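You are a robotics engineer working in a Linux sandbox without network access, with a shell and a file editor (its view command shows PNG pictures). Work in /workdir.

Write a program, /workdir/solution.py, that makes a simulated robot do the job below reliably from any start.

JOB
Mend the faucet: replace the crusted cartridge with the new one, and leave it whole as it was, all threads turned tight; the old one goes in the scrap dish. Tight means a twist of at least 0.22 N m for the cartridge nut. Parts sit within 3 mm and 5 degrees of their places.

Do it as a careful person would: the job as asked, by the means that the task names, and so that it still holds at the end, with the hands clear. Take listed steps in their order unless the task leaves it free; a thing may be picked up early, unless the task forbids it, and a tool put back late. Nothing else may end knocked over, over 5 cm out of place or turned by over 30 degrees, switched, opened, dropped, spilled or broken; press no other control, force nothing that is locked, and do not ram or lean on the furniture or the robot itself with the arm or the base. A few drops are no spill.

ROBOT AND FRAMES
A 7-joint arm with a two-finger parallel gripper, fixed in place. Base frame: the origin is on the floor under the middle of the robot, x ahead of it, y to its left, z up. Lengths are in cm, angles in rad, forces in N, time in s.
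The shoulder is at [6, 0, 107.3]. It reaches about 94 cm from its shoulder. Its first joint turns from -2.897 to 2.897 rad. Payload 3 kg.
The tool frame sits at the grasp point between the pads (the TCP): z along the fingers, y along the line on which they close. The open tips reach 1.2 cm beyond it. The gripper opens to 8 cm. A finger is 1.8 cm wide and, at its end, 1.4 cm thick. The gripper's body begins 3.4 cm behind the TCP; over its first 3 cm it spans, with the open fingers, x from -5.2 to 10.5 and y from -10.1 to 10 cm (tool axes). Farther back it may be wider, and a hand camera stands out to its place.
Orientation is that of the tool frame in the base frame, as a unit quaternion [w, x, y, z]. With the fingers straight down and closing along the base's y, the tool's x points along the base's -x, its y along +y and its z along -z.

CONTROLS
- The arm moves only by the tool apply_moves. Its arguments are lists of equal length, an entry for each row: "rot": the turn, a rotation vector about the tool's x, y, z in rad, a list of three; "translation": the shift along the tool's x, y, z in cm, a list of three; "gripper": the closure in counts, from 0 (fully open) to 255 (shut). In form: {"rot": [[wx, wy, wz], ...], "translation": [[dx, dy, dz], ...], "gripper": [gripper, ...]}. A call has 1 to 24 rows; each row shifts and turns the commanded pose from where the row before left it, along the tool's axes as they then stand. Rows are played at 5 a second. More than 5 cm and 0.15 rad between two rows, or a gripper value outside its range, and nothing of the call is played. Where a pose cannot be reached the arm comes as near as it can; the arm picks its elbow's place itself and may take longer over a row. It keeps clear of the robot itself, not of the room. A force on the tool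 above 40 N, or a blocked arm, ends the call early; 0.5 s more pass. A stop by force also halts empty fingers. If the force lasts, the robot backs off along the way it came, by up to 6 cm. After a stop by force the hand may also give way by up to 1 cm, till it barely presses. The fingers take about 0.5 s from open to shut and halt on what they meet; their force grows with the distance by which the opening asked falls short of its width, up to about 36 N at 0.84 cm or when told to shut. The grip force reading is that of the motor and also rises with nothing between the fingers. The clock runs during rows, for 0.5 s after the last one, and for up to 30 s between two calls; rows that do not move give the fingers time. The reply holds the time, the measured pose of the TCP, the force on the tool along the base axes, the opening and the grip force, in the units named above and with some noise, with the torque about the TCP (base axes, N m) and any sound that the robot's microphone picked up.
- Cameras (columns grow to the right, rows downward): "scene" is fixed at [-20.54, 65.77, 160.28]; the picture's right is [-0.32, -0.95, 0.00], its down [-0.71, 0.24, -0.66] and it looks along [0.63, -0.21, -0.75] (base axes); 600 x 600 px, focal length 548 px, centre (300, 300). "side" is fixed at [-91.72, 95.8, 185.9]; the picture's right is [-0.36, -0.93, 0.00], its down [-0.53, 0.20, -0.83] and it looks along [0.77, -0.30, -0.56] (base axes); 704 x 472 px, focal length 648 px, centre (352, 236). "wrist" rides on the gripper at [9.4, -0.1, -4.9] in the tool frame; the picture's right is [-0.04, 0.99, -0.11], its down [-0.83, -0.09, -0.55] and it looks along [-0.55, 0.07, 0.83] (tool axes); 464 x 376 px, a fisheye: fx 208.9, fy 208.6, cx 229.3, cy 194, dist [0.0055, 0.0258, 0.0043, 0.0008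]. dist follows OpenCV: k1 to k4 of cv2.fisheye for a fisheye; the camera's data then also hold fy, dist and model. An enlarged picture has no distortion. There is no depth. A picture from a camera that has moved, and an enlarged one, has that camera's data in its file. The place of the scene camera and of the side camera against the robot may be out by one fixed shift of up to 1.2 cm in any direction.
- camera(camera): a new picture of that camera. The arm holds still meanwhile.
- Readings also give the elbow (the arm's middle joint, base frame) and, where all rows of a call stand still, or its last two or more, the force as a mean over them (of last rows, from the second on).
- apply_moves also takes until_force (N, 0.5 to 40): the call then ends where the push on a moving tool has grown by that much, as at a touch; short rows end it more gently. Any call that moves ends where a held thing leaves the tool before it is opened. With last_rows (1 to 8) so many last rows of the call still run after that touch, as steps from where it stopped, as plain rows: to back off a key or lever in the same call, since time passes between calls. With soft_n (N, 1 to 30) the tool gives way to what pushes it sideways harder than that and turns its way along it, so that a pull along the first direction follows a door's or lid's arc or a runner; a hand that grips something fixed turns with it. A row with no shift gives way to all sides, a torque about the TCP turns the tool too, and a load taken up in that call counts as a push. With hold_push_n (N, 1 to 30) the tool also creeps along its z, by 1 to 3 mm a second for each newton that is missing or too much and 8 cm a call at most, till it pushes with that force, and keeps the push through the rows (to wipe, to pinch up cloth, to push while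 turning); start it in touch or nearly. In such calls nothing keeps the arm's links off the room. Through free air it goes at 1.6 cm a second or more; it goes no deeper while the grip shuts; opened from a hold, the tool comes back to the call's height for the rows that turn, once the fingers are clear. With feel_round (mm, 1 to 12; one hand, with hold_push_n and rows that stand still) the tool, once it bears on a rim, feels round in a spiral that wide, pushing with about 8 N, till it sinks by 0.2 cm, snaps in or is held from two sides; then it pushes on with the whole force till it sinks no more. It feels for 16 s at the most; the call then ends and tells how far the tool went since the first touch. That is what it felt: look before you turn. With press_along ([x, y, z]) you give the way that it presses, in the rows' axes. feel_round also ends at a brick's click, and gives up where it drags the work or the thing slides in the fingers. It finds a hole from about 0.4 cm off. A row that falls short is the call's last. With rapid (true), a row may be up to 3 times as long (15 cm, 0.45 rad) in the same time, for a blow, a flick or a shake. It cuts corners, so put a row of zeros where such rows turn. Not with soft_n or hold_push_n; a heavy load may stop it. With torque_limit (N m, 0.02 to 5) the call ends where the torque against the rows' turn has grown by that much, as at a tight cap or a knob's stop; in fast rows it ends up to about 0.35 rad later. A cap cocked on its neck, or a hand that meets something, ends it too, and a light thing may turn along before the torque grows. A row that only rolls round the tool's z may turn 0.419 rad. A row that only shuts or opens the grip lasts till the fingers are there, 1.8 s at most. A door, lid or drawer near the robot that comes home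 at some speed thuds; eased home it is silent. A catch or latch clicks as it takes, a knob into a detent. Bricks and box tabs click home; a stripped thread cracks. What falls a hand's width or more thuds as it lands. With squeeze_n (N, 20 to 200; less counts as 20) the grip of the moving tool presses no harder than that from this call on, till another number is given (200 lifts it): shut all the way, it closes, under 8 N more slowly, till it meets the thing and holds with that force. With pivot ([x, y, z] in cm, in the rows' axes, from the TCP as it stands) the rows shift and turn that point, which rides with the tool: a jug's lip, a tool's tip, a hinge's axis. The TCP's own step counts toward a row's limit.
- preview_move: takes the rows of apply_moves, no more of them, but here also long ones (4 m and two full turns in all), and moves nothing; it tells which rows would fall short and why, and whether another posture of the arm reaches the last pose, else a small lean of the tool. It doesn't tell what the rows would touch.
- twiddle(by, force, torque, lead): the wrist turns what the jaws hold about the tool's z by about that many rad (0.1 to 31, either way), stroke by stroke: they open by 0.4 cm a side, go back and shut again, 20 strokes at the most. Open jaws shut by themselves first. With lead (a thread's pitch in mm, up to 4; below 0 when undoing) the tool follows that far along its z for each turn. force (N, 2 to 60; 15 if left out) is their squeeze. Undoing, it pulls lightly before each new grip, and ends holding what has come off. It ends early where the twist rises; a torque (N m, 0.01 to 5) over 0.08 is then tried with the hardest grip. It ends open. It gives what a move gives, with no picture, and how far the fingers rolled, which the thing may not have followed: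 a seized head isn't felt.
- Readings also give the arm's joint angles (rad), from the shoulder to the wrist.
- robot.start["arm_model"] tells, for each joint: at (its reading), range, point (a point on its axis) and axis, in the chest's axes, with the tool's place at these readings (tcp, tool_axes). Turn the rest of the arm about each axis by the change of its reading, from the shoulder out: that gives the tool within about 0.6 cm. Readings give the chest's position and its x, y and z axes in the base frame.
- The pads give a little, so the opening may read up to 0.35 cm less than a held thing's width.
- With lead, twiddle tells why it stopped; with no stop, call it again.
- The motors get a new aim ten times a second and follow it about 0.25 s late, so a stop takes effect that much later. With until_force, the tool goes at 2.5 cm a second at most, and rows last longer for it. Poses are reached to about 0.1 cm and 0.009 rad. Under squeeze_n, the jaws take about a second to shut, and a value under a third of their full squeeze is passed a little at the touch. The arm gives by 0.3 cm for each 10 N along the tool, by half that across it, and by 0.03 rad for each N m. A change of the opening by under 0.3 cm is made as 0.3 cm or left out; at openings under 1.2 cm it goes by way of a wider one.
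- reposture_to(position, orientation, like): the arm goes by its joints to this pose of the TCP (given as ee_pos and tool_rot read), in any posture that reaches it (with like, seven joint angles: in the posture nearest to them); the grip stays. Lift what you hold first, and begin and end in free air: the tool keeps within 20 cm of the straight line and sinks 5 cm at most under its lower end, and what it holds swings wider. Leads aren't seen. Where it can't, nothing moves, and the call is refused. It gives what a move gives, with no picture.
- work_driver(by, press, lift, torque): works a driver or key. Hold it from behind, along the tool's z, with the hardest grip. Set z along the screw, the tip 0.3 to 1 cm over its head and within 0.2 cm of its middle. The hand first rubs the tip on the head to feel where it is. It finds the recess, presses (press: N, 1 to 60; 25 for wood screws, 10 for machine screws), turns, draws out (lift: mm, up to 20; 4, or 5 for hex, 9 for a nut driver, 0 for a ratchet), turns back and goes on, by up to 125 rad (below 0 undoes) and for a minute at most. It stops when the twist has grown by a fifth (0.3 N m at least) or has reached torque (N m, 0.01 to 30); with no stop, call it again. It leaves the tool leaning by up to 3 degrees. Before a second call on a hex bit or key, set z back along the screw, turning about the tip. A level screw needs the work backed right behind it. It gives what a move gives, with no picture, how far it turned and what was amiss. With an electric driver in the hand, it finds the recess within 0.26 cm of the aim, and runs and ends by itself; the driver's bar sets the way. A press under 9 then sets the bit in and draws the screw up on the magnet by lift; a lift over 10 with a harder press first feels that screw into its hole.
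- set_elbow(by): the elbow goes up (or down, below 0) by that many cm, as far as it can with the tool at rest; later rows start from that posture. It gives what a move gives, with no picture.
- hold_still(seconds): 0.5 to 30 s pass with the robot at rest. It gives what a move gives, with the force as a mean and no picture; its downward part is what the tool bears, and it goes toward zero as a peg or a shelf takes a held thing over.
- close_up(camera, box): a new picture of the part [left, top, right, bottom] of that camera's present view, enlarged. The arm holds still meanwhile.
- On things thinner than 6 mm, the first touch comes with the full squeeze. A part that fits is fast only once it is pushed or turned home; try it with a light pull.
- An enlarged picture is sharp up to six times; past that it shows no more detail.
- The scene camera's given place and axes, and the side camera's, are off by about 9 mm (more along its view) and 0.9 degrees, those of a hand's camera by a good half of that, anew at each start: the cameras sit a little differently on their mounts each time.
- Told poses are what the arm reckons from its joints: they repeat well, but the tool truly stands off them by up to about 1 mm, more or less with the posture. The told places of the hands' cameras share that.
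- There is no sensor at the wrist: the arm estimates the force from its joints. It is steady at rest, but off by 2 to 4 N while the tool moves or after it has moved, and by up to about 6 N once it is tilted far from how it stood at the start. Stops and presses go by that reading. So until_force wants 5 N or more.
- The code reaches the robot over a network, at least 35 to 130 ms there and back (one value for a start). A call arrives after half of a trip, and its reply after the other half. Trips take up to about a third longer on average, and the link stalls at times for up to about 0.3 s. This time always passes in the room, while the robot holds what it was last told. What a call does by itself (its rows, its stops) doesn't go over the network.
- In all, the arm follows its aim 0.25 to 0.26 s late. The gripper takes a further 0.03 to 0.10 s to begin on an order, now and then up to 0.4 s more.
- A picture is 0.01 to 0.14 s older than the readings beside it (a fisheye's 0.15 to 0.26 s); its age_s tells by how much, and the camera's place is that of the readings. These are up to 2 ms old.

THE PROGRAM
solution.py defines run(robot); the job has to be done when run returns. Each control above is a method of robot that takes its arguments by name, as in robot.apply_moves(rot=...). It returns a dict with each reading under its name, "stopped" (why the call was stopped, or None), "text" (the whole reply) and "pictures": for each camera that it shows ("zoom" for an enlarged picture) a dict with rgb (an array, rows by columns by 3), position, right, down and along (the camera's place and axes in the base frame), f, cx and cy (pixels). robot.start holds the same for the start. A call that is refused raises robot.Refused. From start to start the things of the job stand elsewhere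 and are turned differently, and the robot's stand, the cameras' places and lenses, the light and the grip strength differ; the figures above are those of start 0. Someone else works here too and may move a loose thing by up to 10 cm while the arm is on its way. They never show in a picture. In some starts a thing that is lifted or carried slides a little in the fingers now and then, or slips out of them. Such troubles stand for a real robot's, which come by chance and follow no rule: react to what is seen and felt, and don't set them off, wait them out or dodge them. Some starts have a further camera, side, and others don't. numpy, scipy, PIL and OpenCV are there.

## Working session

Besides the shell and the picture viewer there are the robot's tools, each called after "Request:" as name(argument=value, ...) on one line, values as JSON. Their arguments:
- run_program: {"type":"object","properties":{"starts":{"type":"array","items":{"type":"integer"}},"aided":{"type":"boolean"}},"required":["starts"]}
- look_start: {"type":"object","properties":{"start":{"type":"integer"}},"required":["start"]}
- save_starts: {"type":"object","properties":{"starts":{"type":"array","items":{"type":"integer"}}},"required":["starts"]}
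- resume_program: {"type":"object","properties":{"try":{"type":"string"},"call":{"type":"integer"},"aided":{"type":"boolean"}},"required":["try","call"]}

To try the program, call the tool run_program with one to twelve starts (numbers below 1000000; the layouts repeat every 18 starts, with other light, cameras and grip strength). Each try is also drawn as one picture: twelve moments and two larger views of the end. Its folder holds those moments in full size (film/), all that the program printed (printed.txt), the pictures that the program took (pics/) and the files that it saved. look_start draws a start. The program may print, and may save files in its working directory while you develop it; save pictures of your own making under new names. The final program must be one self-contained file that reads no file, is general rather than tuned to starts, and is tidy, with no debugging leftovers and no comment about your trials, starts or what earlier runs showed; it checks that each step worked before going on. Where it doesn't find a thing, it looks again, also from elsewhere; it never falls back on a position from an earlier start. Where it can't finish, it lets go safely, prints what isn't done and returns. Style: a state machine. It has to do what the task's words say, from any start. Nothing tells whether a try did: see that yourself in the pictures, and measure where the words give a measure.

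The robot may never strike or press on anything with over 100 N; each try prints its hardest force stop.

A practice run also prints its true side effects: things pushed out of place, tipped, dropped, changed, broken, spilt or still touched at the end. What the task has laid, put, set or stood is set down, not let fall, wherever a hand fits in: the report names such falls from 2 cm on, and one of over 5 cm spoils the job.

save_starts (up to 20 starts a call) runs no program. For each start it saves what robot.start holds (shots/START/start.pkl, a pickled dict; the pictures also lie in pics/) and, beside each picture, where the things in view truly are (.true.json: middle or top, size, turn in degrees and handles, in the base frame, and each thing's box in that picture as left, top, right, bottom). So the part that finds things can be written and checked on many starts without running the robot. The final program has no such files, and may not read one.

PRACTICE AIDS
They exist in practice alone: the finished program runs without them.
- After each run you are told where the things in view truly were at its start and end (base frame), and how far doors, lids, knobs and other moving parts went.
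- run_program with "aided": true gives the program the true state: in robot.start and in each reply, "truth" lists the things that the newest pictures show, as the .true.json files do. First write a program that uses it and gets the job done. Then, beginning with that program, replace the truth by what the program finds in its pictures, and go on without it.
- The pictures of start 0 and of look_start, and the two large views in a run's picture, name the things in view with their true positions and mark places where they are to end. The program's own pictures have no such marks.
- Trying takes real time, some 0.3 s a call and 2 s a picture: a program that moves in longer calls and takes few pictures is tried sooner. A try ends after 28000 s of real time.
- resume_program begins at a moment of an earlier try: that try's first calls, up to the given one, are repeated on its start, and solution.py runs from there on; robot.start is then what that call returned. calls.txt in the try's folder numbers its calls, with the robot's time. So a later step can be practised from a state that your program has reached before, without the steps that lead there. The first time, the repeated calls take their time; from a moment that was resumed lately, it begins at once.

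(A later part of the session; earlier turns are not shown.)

View /workdir/dev/m0.png

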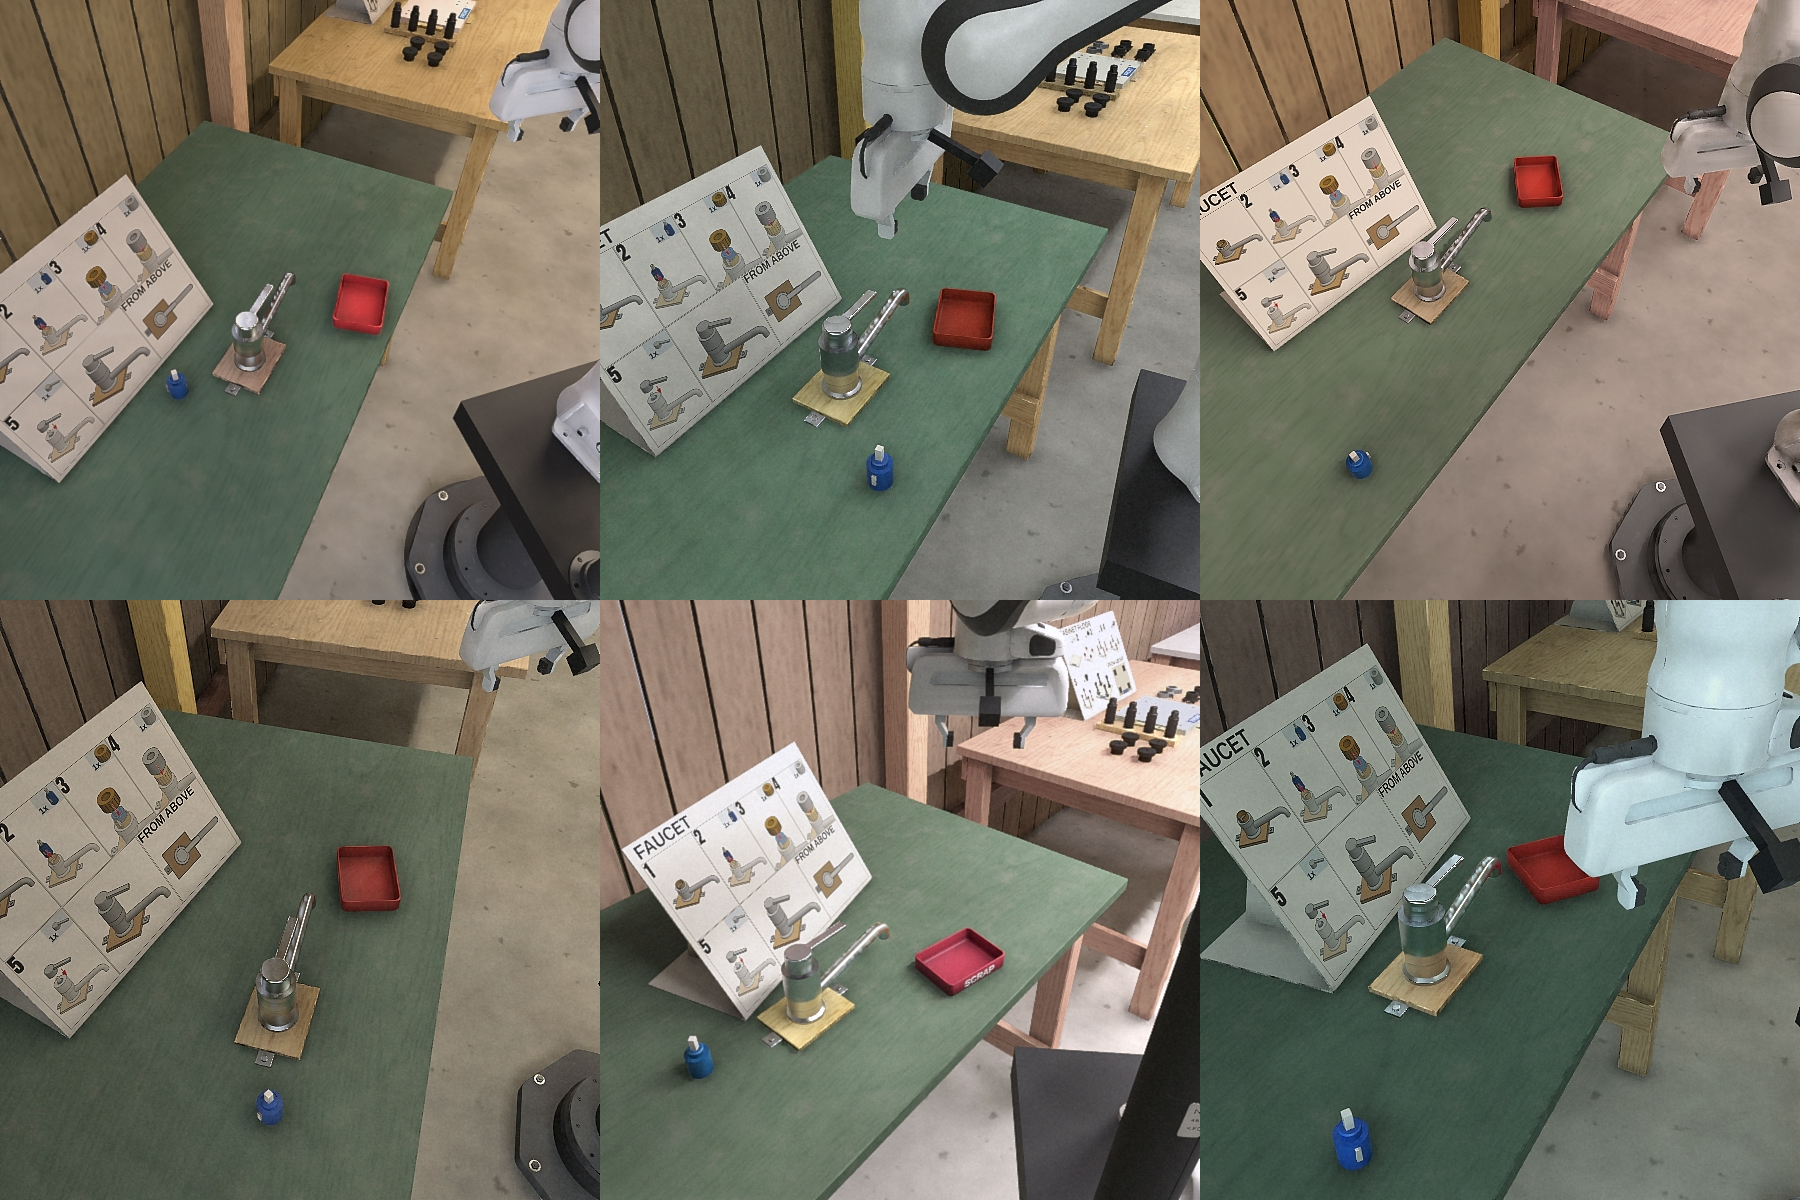

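View /workdir/dev/m1.png

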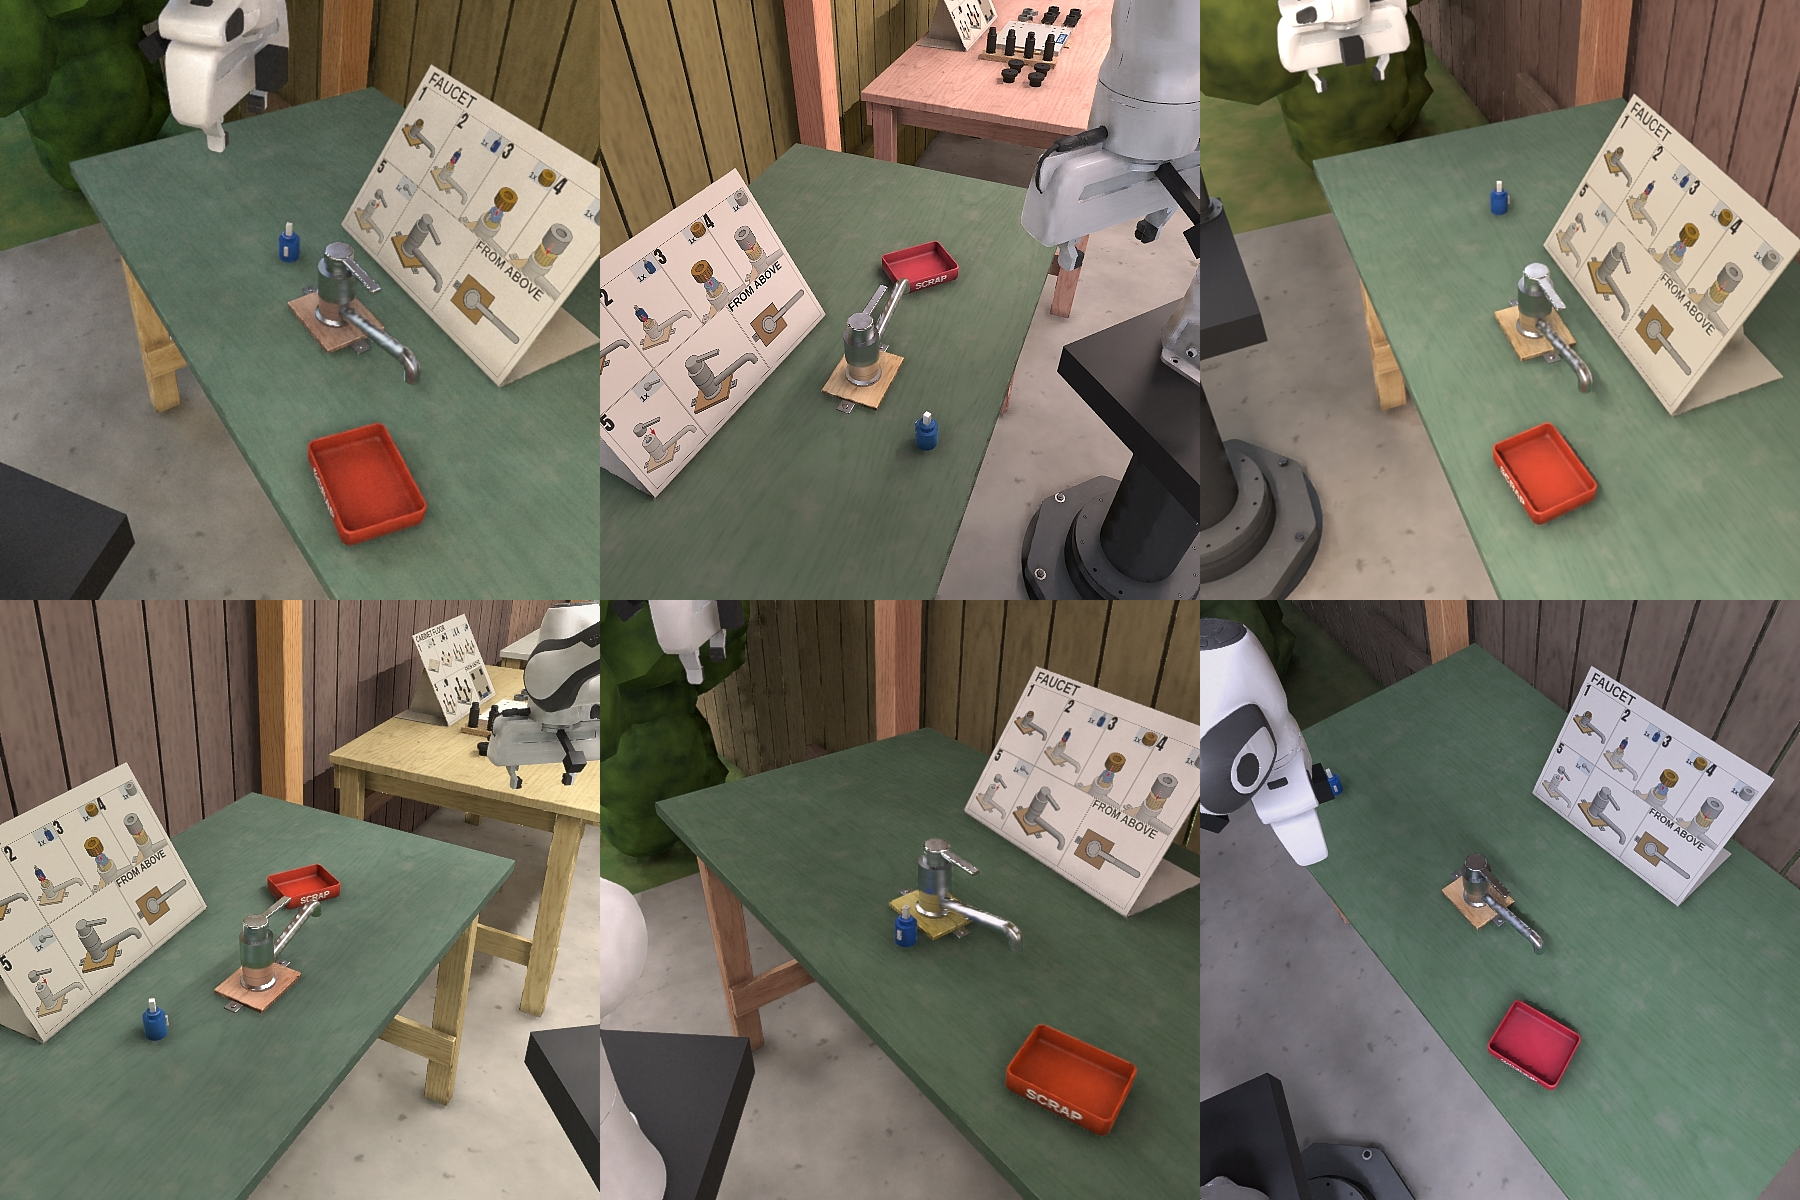

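View /workdir/dev/m2.png

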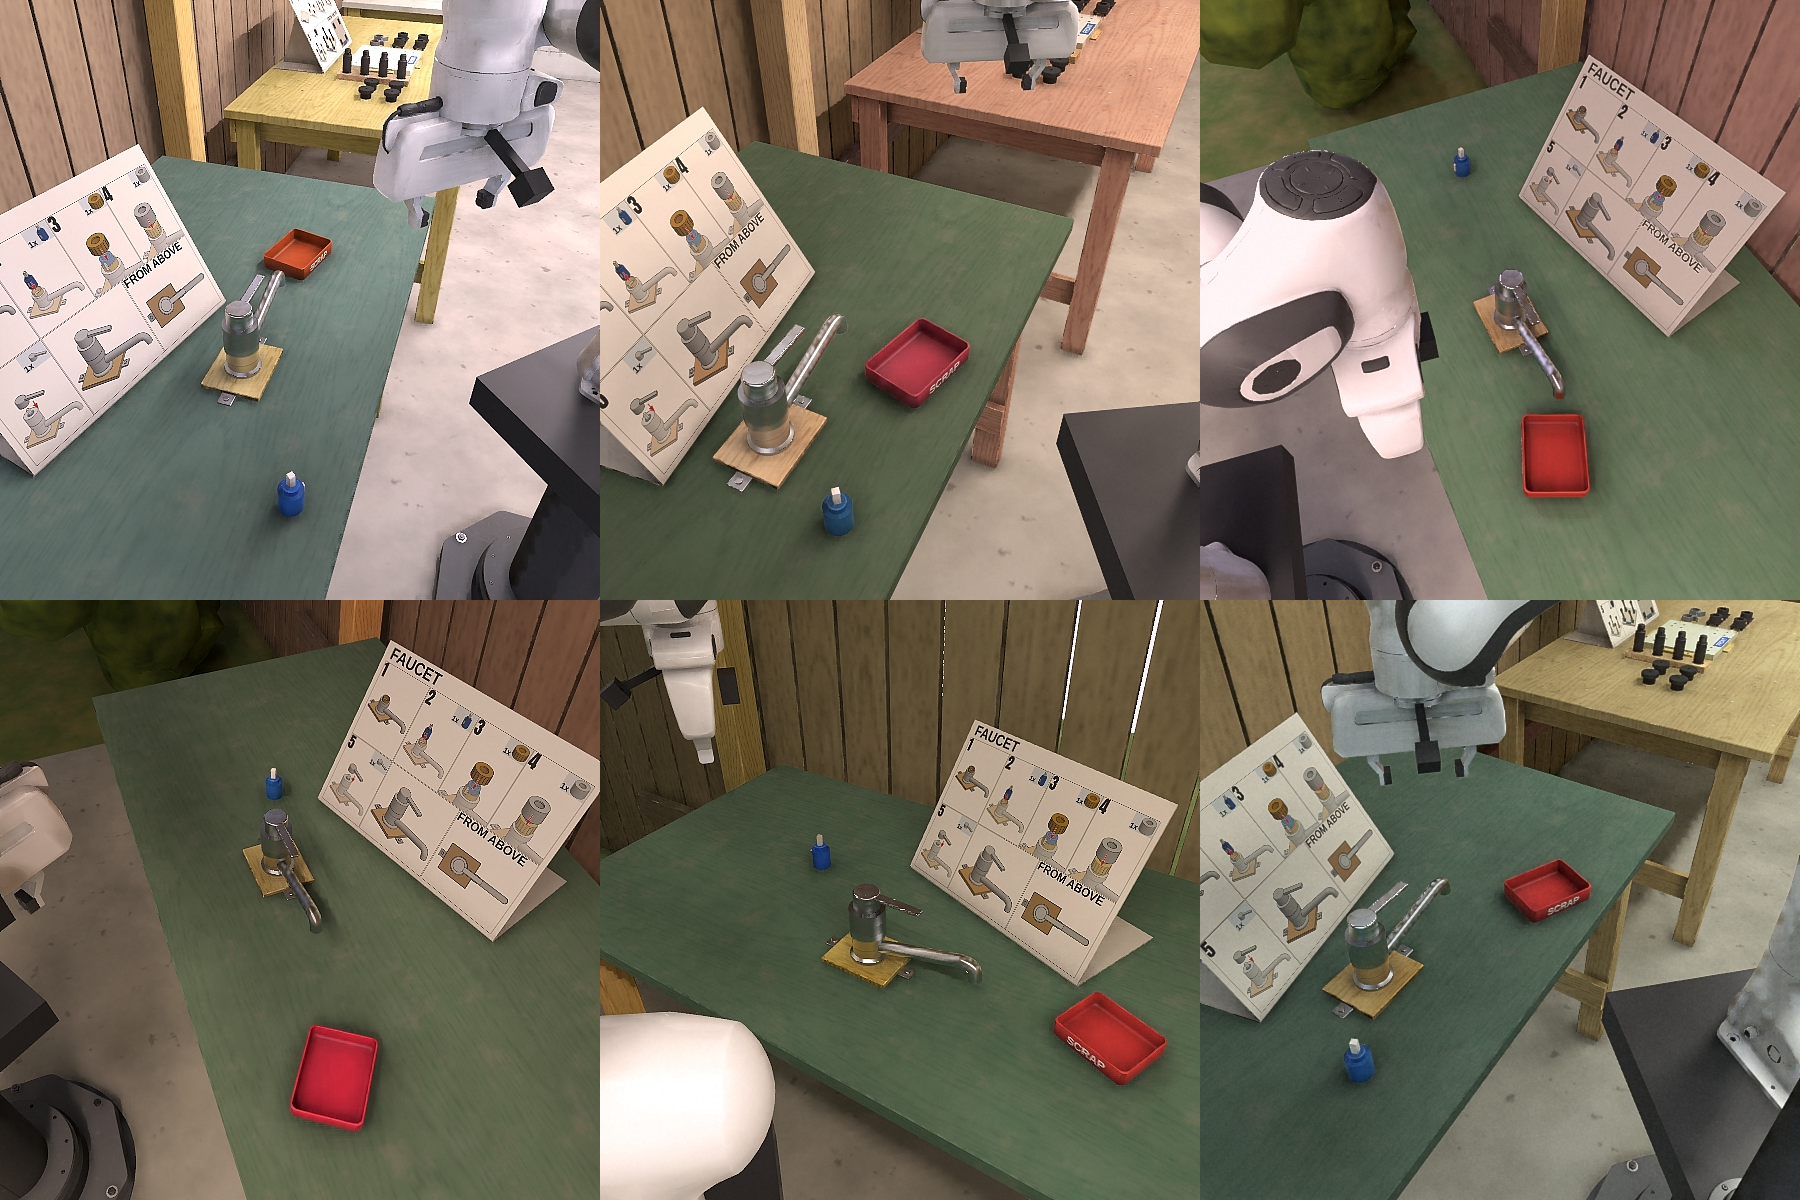

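```bash
cd /workdir; cat > solution.py <<'E'
import numpy as np
def run(robot):
    print(robot.start.get('truth'))
    print([m for m in dir(robot) if not m.startswith('__')])
    for box in ([300,110,590,400],[345,130,455,240],[430,170,560,300],[305,200,435,330],[215,255,395,435],[225,275,305,355],[195,225,249,279]):
        r=robot.close_up(camera='scene',box=box)
        print(r['text'], {k:(v if k!='rgb' else v.shape) for k,v in r['pictures']['zoom'].items()})
E
```

```text
(no output)
```

Request:
run_program(starts=[16], aided=true)

```text
start 16: the program ran to its end; ended at 1 s after 7 calls; force stops 0; side effects: none; picture: runs/002_start16/film.png
truly, at the start (base frame, cm): new cartridge middle [31.4, 75.4, 76.9], turned -117.0 degrees; faucet shroud middle [34.6, 46.2, 81.9], turned -48.0 degrees; faucet lever middle [37.1, 43.5, 85.4], turned -48.0 degrees; faucet scrap top [62.2, 20.0, 73.9], turned -68.0 degrees
truly, at the end (base frame, cm): new cartridge middle [31.4, 75.4, 76.9], turned -117.0 degrees; faucet shroud middle [34.6, 46.2, 81.9], turned -48.0 degrees; faucet lever middle [37.1, 43.5, 85.4], turned -48.0 degrees; faucet scrap top [62.2, 20.0, 73.9], turned -68.0 degrees
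hroud', 'centre': [34.6, 46.2, 81.9], 'size': [5.7, 5.7, 3.6], 'yaw': -48.0, 'tilt': 0, 'foot_top_z': [80.1, 83.7]}, {'name': 'faucet lever', 'centre': [37.1, 43.5, 85.4], 'size': [11.6, 4.2, 2.8], 'yaw': -48.0, 'tilt': 0, 'foot_top_z': [84.0, 86.8]}, {'name': 'faucet scrap', 'top': [62.2, 20.0, 73.9], 'size': [10.7, 8.2], 'yaw': -68.0}]
['Refused', '_answer', '_n', 'start']
2.07 times; it has an f, cx and cy of its own {'position': array([ 20.51, -27.97, 140.6 ]), 'right': array([ 0.9622, -0.2724,  0.    ]), 'down': array([-0.1625, -0.5737, -0.8028]), 'along': array([ 0.2187,  0.7724, -0.5963]), 'f': 1293.6, 'cx': 0.0, 'cy': 393.1, 'age_s': 0.027, 'rgb': (600, 600, 3)}
5.45 times; it has an f, cx and cy of its own {'position': array([ 20.51, -27.97, 140.6 ]), 'right': array([ 0.9622, -0.2724,  0.    ]), 'down': array([-0.1625, -0.5737, -0.8028]), 'along': array([ 0.2187,  0.7724, -0.5963]), 'f': 3410.5, 'cx': -245.5, 'cy': 927.3, 'age_s': 0.03, 'rgb': (600, 600, 3)}
4.62 times; it has an f, cx and cy of its own {'position': array([ 20.51, -27.97, 140.6 ]), 'right': array([ 0.9622, -0.2724,  0.    ]), 'down': array([-0.1625, -0.5737, -0.8028]), 'along': array([ 0.2187,  0.7724, -0.5963]), 'f': 2885.8, 'cx': -600.0, 'cy': 600.0, 'age_s': 0.044, 'rgb': (600, 600, 3)}
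4.62 times; it has an f, cx and cy of its own {'position': array([ 20.51, -27.97, 140.6 ]), 'right': array([ 0.9622, -0.2724,  0.    ]), 'down': array([-0.1625, -0.5737, -0.8028]), 'along': array([ 0.2187,  0.7724, -0.5963]), 'f': 2885.8, 'cx': -23.1, 'cy': 461.5, 'age_s': 0.037, 'rgb': (600, 600, 3)}
3.33 times; it has an f, cx and cy of its own {'position': array([ 20.51, -27.97, 140.6 ]), 'right': array([ 0.9622, -0.2724,  0.    ]), 'down': array([-0.1625, -0.5737, -0.8028]), 'along': array([ 0.2187,  0.7724, -0.5963]), 'f': 2084.2, 'cx': 283.3, 'cy': 150.0, 'age_s': 0.051, 'rgb': (600, 600, 3)}
7.50 times; it has an f, cx and cy of its own {'position': array([ 20.51, -27.97, 140.6 ]), 'right': array([ 0.9622, -0.2724,  0.    ]), 'down': array([-0.1625, -0.5737, -0.8028]), 'along': array([ 0.2187,  0.7724, -0.5963]), 'f': 4689.4, 'cx': 562.5, 'cy': 187.5, 'age_s': 0.054, 'rgb': (600, 600, 3)}
11.11 times; it has an f, cx and cy of its own {'position': array([ 20.51, -27.97, 140.6 ]), 'right': array([ 0.9622, -0.2724,  0.    ]), 'down': array([-0.1625, -0.5737, -0.8028]), 'along': array([ 0.2187,  0.7724, -0.5963]), 'f': 6947.3, 'cx': 1166.7, 'cy': 833.3, 'age_s': 0.035, 'rgb': (600, 600, 3)}
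```

```bash
cd /workdir; ls -R runs/002_start16; cat runs/002_start16/calls.txt; cat > dev/mont.py <<'E'
import sys,numpy as np
from PIL import Image
def mont(files,out,cols=3,size=None):
    ims=[Image.open(f).convert('RGB') if isinstance(f,str) else Image.fromarray(f) for f in files]
    if size: ims=[i.resize((size,int(size*i.height/i.width)),Image.LANCZOS) for i in ims]
    w=max(i.width for i in ims);h=max(i.height for i in ims)
    rows=(len(ims)+cols-1)//cols
    M=Image.new('RGB',(w*cols,h*rows))
    for k,i in enumerate(ims): M.paste(i,((k%cols)*w,(k//cols)*h))
    M.save(out)
if __name__=='__main__':
    mont(sys.argv[4:],sys.argv[1],int(sys.argv[2]),int(sys.argv[3]) or None)
E
python3 dev/mont.py dev/a.png 3 0 $(ls runs/002_start16/pics/*zoom.png | tail -6)
```

```text
runs/002_start16:
calls.txt
film
film.png
pics
printed.txt
solution.py

runs/002_start16/film:
00_0s.png
01_0s.png
02_0s.png
03_0s.png
04_0s.png
05_0s.png
06_1s.png
07_1s.png
08_1s.png
09_1s.png
10_1s.png
11_1s.png

runs/002_start16/pics:
000_scene.json
000_scene.png
000_side.json
000_side.png
000_wrist.json
000_wrist.png
001_zoom.json
001_zoom.png
002_zoom.json
002_zoom.png
003_zoom.json
003_zoom.png
004_zoom.json
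004_zoom.png
005_zoom.json
005_zoom.png
006_zoom.json
006_zoom.png
007_zoom.json
007_zoom.png
1 0.1 s close_up
2 0.1 s close_up
3 0.2 s close_up
4 0.3 s close_up
5 0.3 s close_up
6 0.4 s close_up
7 0.5 s close_up
```

View /workdir/dev/a.png

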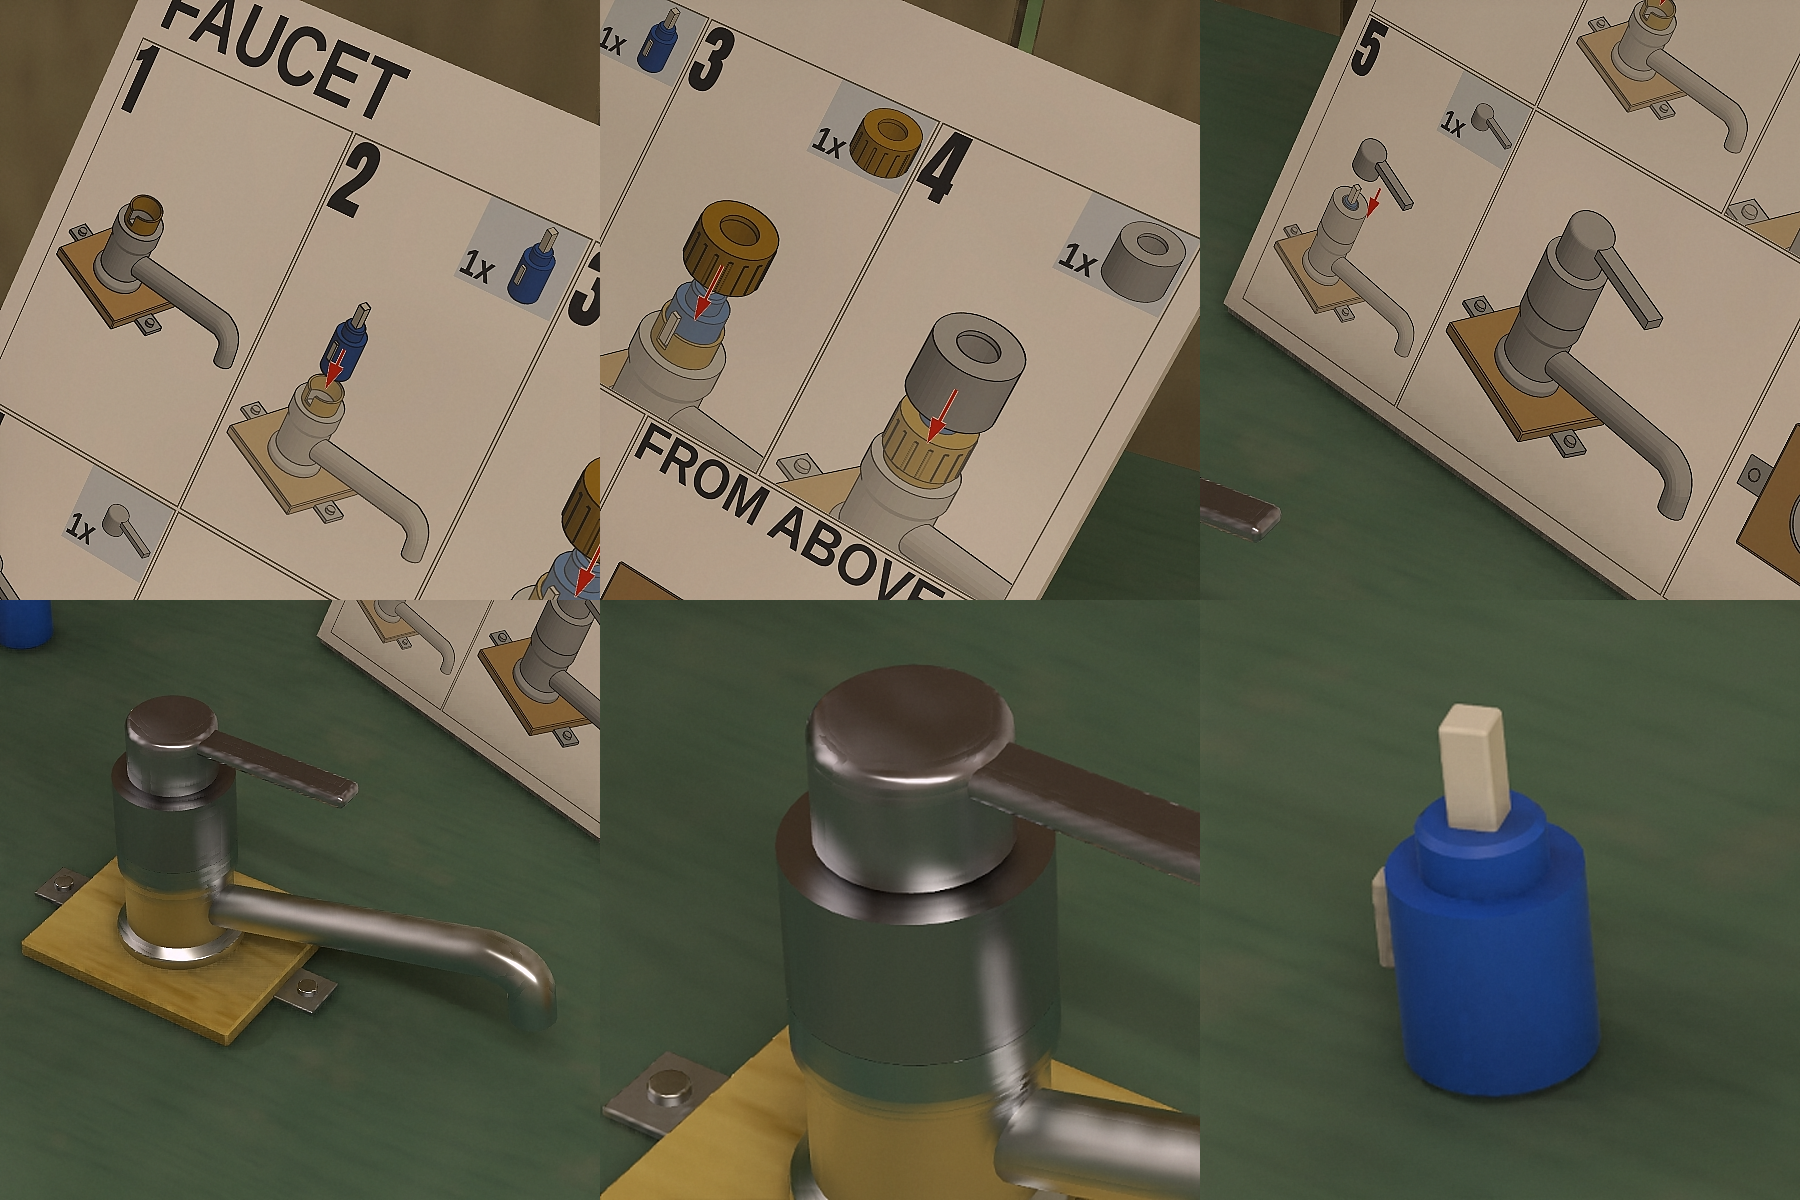

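```bash
cd /workdir; cat > dev/lib0.py <<'E'
import numpy as np, math, pickle
from scipy.spatial.transform import Rotation as Rot
def q2R(q): return Rot.from_quat([q[1],q[2],q[3],q[0]]).as_matrix()
def down(yaw):
    c,s=math.cos(yaw),math.sin(yaw)
    return np.array([[-c,-s,0],[-s,c,0],[0,0,-1.]])
def project(pic,P):
    P=np.atleast_2d(P)-pic['position']
    x,y,z=P@pic['right'],P@pic['down'],P@pic['along']
    fy=pic.get('fy',pic['f'])
    if pic.get('model')=='fisheye':
        r=np.hypot(x,y)+1e-12; t=np.arctan2(r,z); k=pic['dist']
        d=t*(1+k[0]*t**2+k[1]*t**4+k[2]*t**6+k[3]*t**8)
        return np.c_[pic['cx']+pic['f']*d*x/r,pic['cy']+fy*d*y/r]
    return np.c_[pic['cx']+pic['f']*x/z,pic['cy']+fy*y/z]
class Arm:
    def __init__(s,robot,grip=0):
        s.r=robot; s.last=robot.start; s.grip=grip; s.sync()
    def sync(s):
        s.p=np.array(s.last['ee_pos'],float); s.R=q2R(s.last['tool_rot'])
    def show(s,tag,r=None):
        r=r or s.last
        R=q2R(r['tool_rot'])
        extra=[l for l in r['text'].split('\n') if l.split(':')[0] not in ('time_s','ee_pos','tool_rot','force','moment','finger_gap','grasp_force','joint angles','elbow','chest position','chest axes')]
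        print(f"[{tag}] n={s.r._n} t={r['time_s']} p={r['ee_pos']} yaw={math.degrees(math.atan2(-R[1,0],-R[0,0])):.1f} z={np.round(R[:2,2],3)} F={r['force']} M={r['moment']} gap={r['finger_gap']} gf={r['grasp_force']} j7={r['joint angles'][6]} stop={r['stopped']}",extra)
    def call(s,name,**k):
        s.last=getattr(s.r,name)(**k); s.sync(); s.show(name); return s.last
    def rows(s,poses,grip=None,tag='mv',**k):
        if grip is not None: s.grip=grip
        for i in range(0,len(poses),24):
            rot=[];tr=[]
            for p,R in poses[i:i+24]:
                tr.append((s.R.T@(p-s.p)).tolist()); rot.append(Rot.from_matrix(s.R.T@R).as_rotvec().tolist()); s.p,s.R=np.array(p,float),R
            s.last=s.r.apply_moves(rot=rot,translation=tr,gripper=[s.grip]*len(tr),**k)
            s.show(tag)
            if s.last['stopped'] or 'hold_push_n' in k or 'soft_n' in k: 
                s.sync(); break
        return s.last
    def go(s,p=None,yaw=None,R=None,step=4.5,rstep=.14,still=0,**k):
        p=s.p if p is None else np.array(p,float)
        if R is None: R=s.R if yaw is None else down(yaw)
        v=Rot.from_matrix(s.R.T@R).as_rotvec()
        n=max(1,math.ceil(np.linalg.norm(p-s.p)/step),math.ceil(np.linalg.norm(v)/rstep))
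        return s.rows([(s.p+(p-s.p)*i/n,s.R@Rot.from_rotvec(v*i/n).as_matrix()) for i in range(1,n+1)]+[(p,R)]*still,**k)
    def by(s,d,**k): return s.go(s.p+np.array(d,float),**k)
    def zoom(s,cam,P,half):
        pic=s.r.camera(camera=cam)['pictures'][cam] if cam=='wrist' or cam not in s.r.start['pictures'] else s.r.start['pictures'][cam]
        u,v=project(pic,np.array(P,float))[0]
        r=s.r.close_up(camera=cam,box=[int(u-half),int(v-half),int(u+half),int(v+half)])
        print('zoom',s.r._n,cam,r['text'][:200],r['pictures']['zoom']['rgb'].shape)
        for t in r.get('truth',[]) or []: print('    ',{k:v for k,v in t.items() if k!='box'})
        return r
E
cat > dev/e1.py <<'E'
def run(robot):
    a=Arm(robot)
    T={t['name']:t for t in robot.start['truth']}
    c=np.array(T['faucet shroud']['centre']); yaw=math.radians(T['faucet lever']['yaw'])
    top=T['faucet lever']['foot_top_z'][1]
    r=a.go([c[0],c[1],top+15],yaw); print(r['text'],r['pictures'].keys(), r.keys())
    a.go([c[0],c[1],top+5],yaw)
    a.zoom('wrist',[c[0],c[1],top],60)
    a.go([c[0],c[1],top-1.3],yaw,step=2)
    a.go(grip=255,still=2)
    for i in range(6): a.by([0,0,.3],step=.1)
    a.by([0,0,6],step=1)
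    a.zoom('scene',c,40)
    a.zoom('wrist',c,60)
    d=np.array([math.sin(yaw),-math.cos(yaw),0])*12
    a.by(d); z0=T['new cartridge']['foot_top_z'][0]
    a.go([a.p[0],a.p[1],z0+3])
    a.by([0,0,-3],step=.2,until_force=6)
    a.go(grip=0,still=2)
    a.by([0,0,20])
    a.go([c[0],c[1],top+5],yaw+math.pi/2)
    a.zoom('scene',c+d-[0,0,8],50)
    a.zoom('wrist',c,60)
    a.go([c[0],c[1],c[2]+.3],step=2)
    a.go(grip=255,still=2)
    for i in range(6): a.by([0,0,.2],step=.1)
    a.zoom('scene',c,40)
E
cat dev/lib0.py dev/e1.py > solution.py
```

```text
(no output)
```

Request:
run_program(starts=[0], aided=true)

```text
start 0: the program ran to its end; ended at 36 s after 34 calls; force stops 2, the hardest at 239 N; side effects: faucet worn is still touched; faucet lever is still touched; picture: runs/003_start0/film.png
truly, at the start (base frame, cm): new cartridge middle [33.5, 69.1, 77.1], turned -175.0 degrees; faucet shroud middle [36.0, 55.1, 81.9], turned -43.0 degrees; faucet lever middle [38.6, 52.7, 85.2], turned -43.0 degrees; faucet scrap top [41.8, 30.5, 74.2], turned -30.0 degrees
truly, at the end (base frame, cm): new cartridge middle [33.5, 69.1, 77.1], turned -175.0 degrees; cartridge nut middle [36.0, 55.1, 82.1], turned -138.0 degrees; faucet shroud middle [36.0, 55.1, 81.9], turned -43.0 degrees; faucet lever middle [38.1, 53.2, 83.6], turned -42.0 degrees; crusted cartridge middle [35.8, 55.1, 82.5], turned -43.0 degrees; faucet scrap top [41.8, 30.5, 74.2], turned -30.0 degrees; leaflet middle [44.0, 80.9, 87.2], turned -47.0 degrees; scrap dish middle [41.8, 30.5, 75.2], turned -30.0 degrees
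allow a turn about the tool's z of: [2.443, -4.538]", 'stops so far: 2, the hardest at 239 N']
[mv] n=30 t=31.1 p=[37.17, 54.54, 86.15] yaw=46.8 z=[ 0.026 -0.045] F=[14.5, -15.6, 8.3] M=[-0.85, -0.91, -0.21] gap=3.87 gf=33.9 j7=0.384 stop=None ["joints allow a turn about the tool's z of: [2.443, -4.538]", 'stops so far: 2, the hardest at 239 N']
[mv] n=31 t=32.2 p=[37.16, 54.54, 86.18] yaw=46.8 z=[ 0.024 -0.046] F=[14.8, -14.9, 7.0] M=[-0.81, -0.89, -0.24] gap=3.86 gf=33.7 j7=0.384 stop=None ["joints allow a turn about the tool's z of: [2.443, -4.538]", 'stops so far: 2, the hardest at 239 N']
[mv] n=32 t=33.3 p=[37.14, 54.54, 86.26] yaw=46.7 z=[ 0.024 -0.046] F=[15.3, -13.7, 3.5] M=[-0.82, -0.92, -0.27] gap=3.83 gf=32.6 j7=0.386 stop=None ["joints allow a turn about the tool's z of: [2.443, -4.538]", 'stops so far: 2, the hardest at 239 N']
[mv] n=33 t=34.5 p=[37.06, 54.57, 86.48] yaw=46.8 z=[ 0.016 -0.041] F=[13.6, -12.8, 2.8] M=[-0.67, -0.65, -0.18] gap=3.74 gf=29.9 j7=0.374 stop=None ["joints allow a turn about the tool's z of: [2.443, -4.538]", 'stops so far: 2, the hardest at 239 N']
[mv] n=34 t=35.6 p=[37.05, 54.56, 86.52] yaw=46.9 z=[ 0.009 -0.035] F=[15.1, -12.9, 0.7] M=[-0.5, -0.48, -0.2] gap=3.74 gf=29.0 j7=0.367 stop=None ["joints allow a turn about the tool's z of: [2.443, -4.538]", 'stops so far: 2, the hardest at 239 N']
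zoom 35 scene 7.50 times; it has an f, cx and cy of its own (600, 600, 3)
     {'name': 'new cartridge', 'centre': [33.5, 69.1, 77.1], 'size': [3.3, 3.6, 6.5], 'yaw': -175.0, 'tilt': 0, 'foot_top_z': [73.8, 80.3]}
     {'name': 'cartridge nut', 'centre': [36.0, 55.1, 82.1], 'size': [4.9, 4.9, 2.3], 'yaw': -138.0, 'tilt': 0, 'foot_top_z': [80.9, 83.2]}
     {'name': 'faucet shroud', 'centre': [36.0, 55.1, 81.9], 'size': [5.5, 5.5, 3.4], 'yaw': -43.0, 'tilt': 0, 'foot_top_z': [80.2, 83.6]}
     {'name': 'faucet lever', 'centre': [38.1, 53.2, 83.6], 'size': [11.1, 4.0, 2.7], 'yaw': -42.0, 'tilt': 59, 'foot_top_z': [78.1, 89.1]}
     {'name': 'crusted cartridge', 'centre': [35.8, 55.1, 82.5], 'size': [3.3, 3.6, 6.5], 'yaw': -43.0, 'tilt': 2, 'foot_top_z': [79.2, 85.8]}
     {'name': 'faucet scrap', 'top': [41.8, 30.5, 74.2], 'size': [11.2, 8.3], 'yaw': -30.0}
     {'name': 'leaflet', 'centre': [44.0, 80.9, 87.2], 'size': [42.4, 19.4, 26.8], 'yaw': -47.0, 'tilt': 0, 'foot_top_z': [73.8, 100.6]}
     {'name': 'scrap dish', 'centre': [41.8, 30.5, 75.2], 'size': [12.6, 9.7, 2.8], 'yaw': -30.0, 'tilt': 0, 'foot_top_z': [73.8, 76.6]}
```

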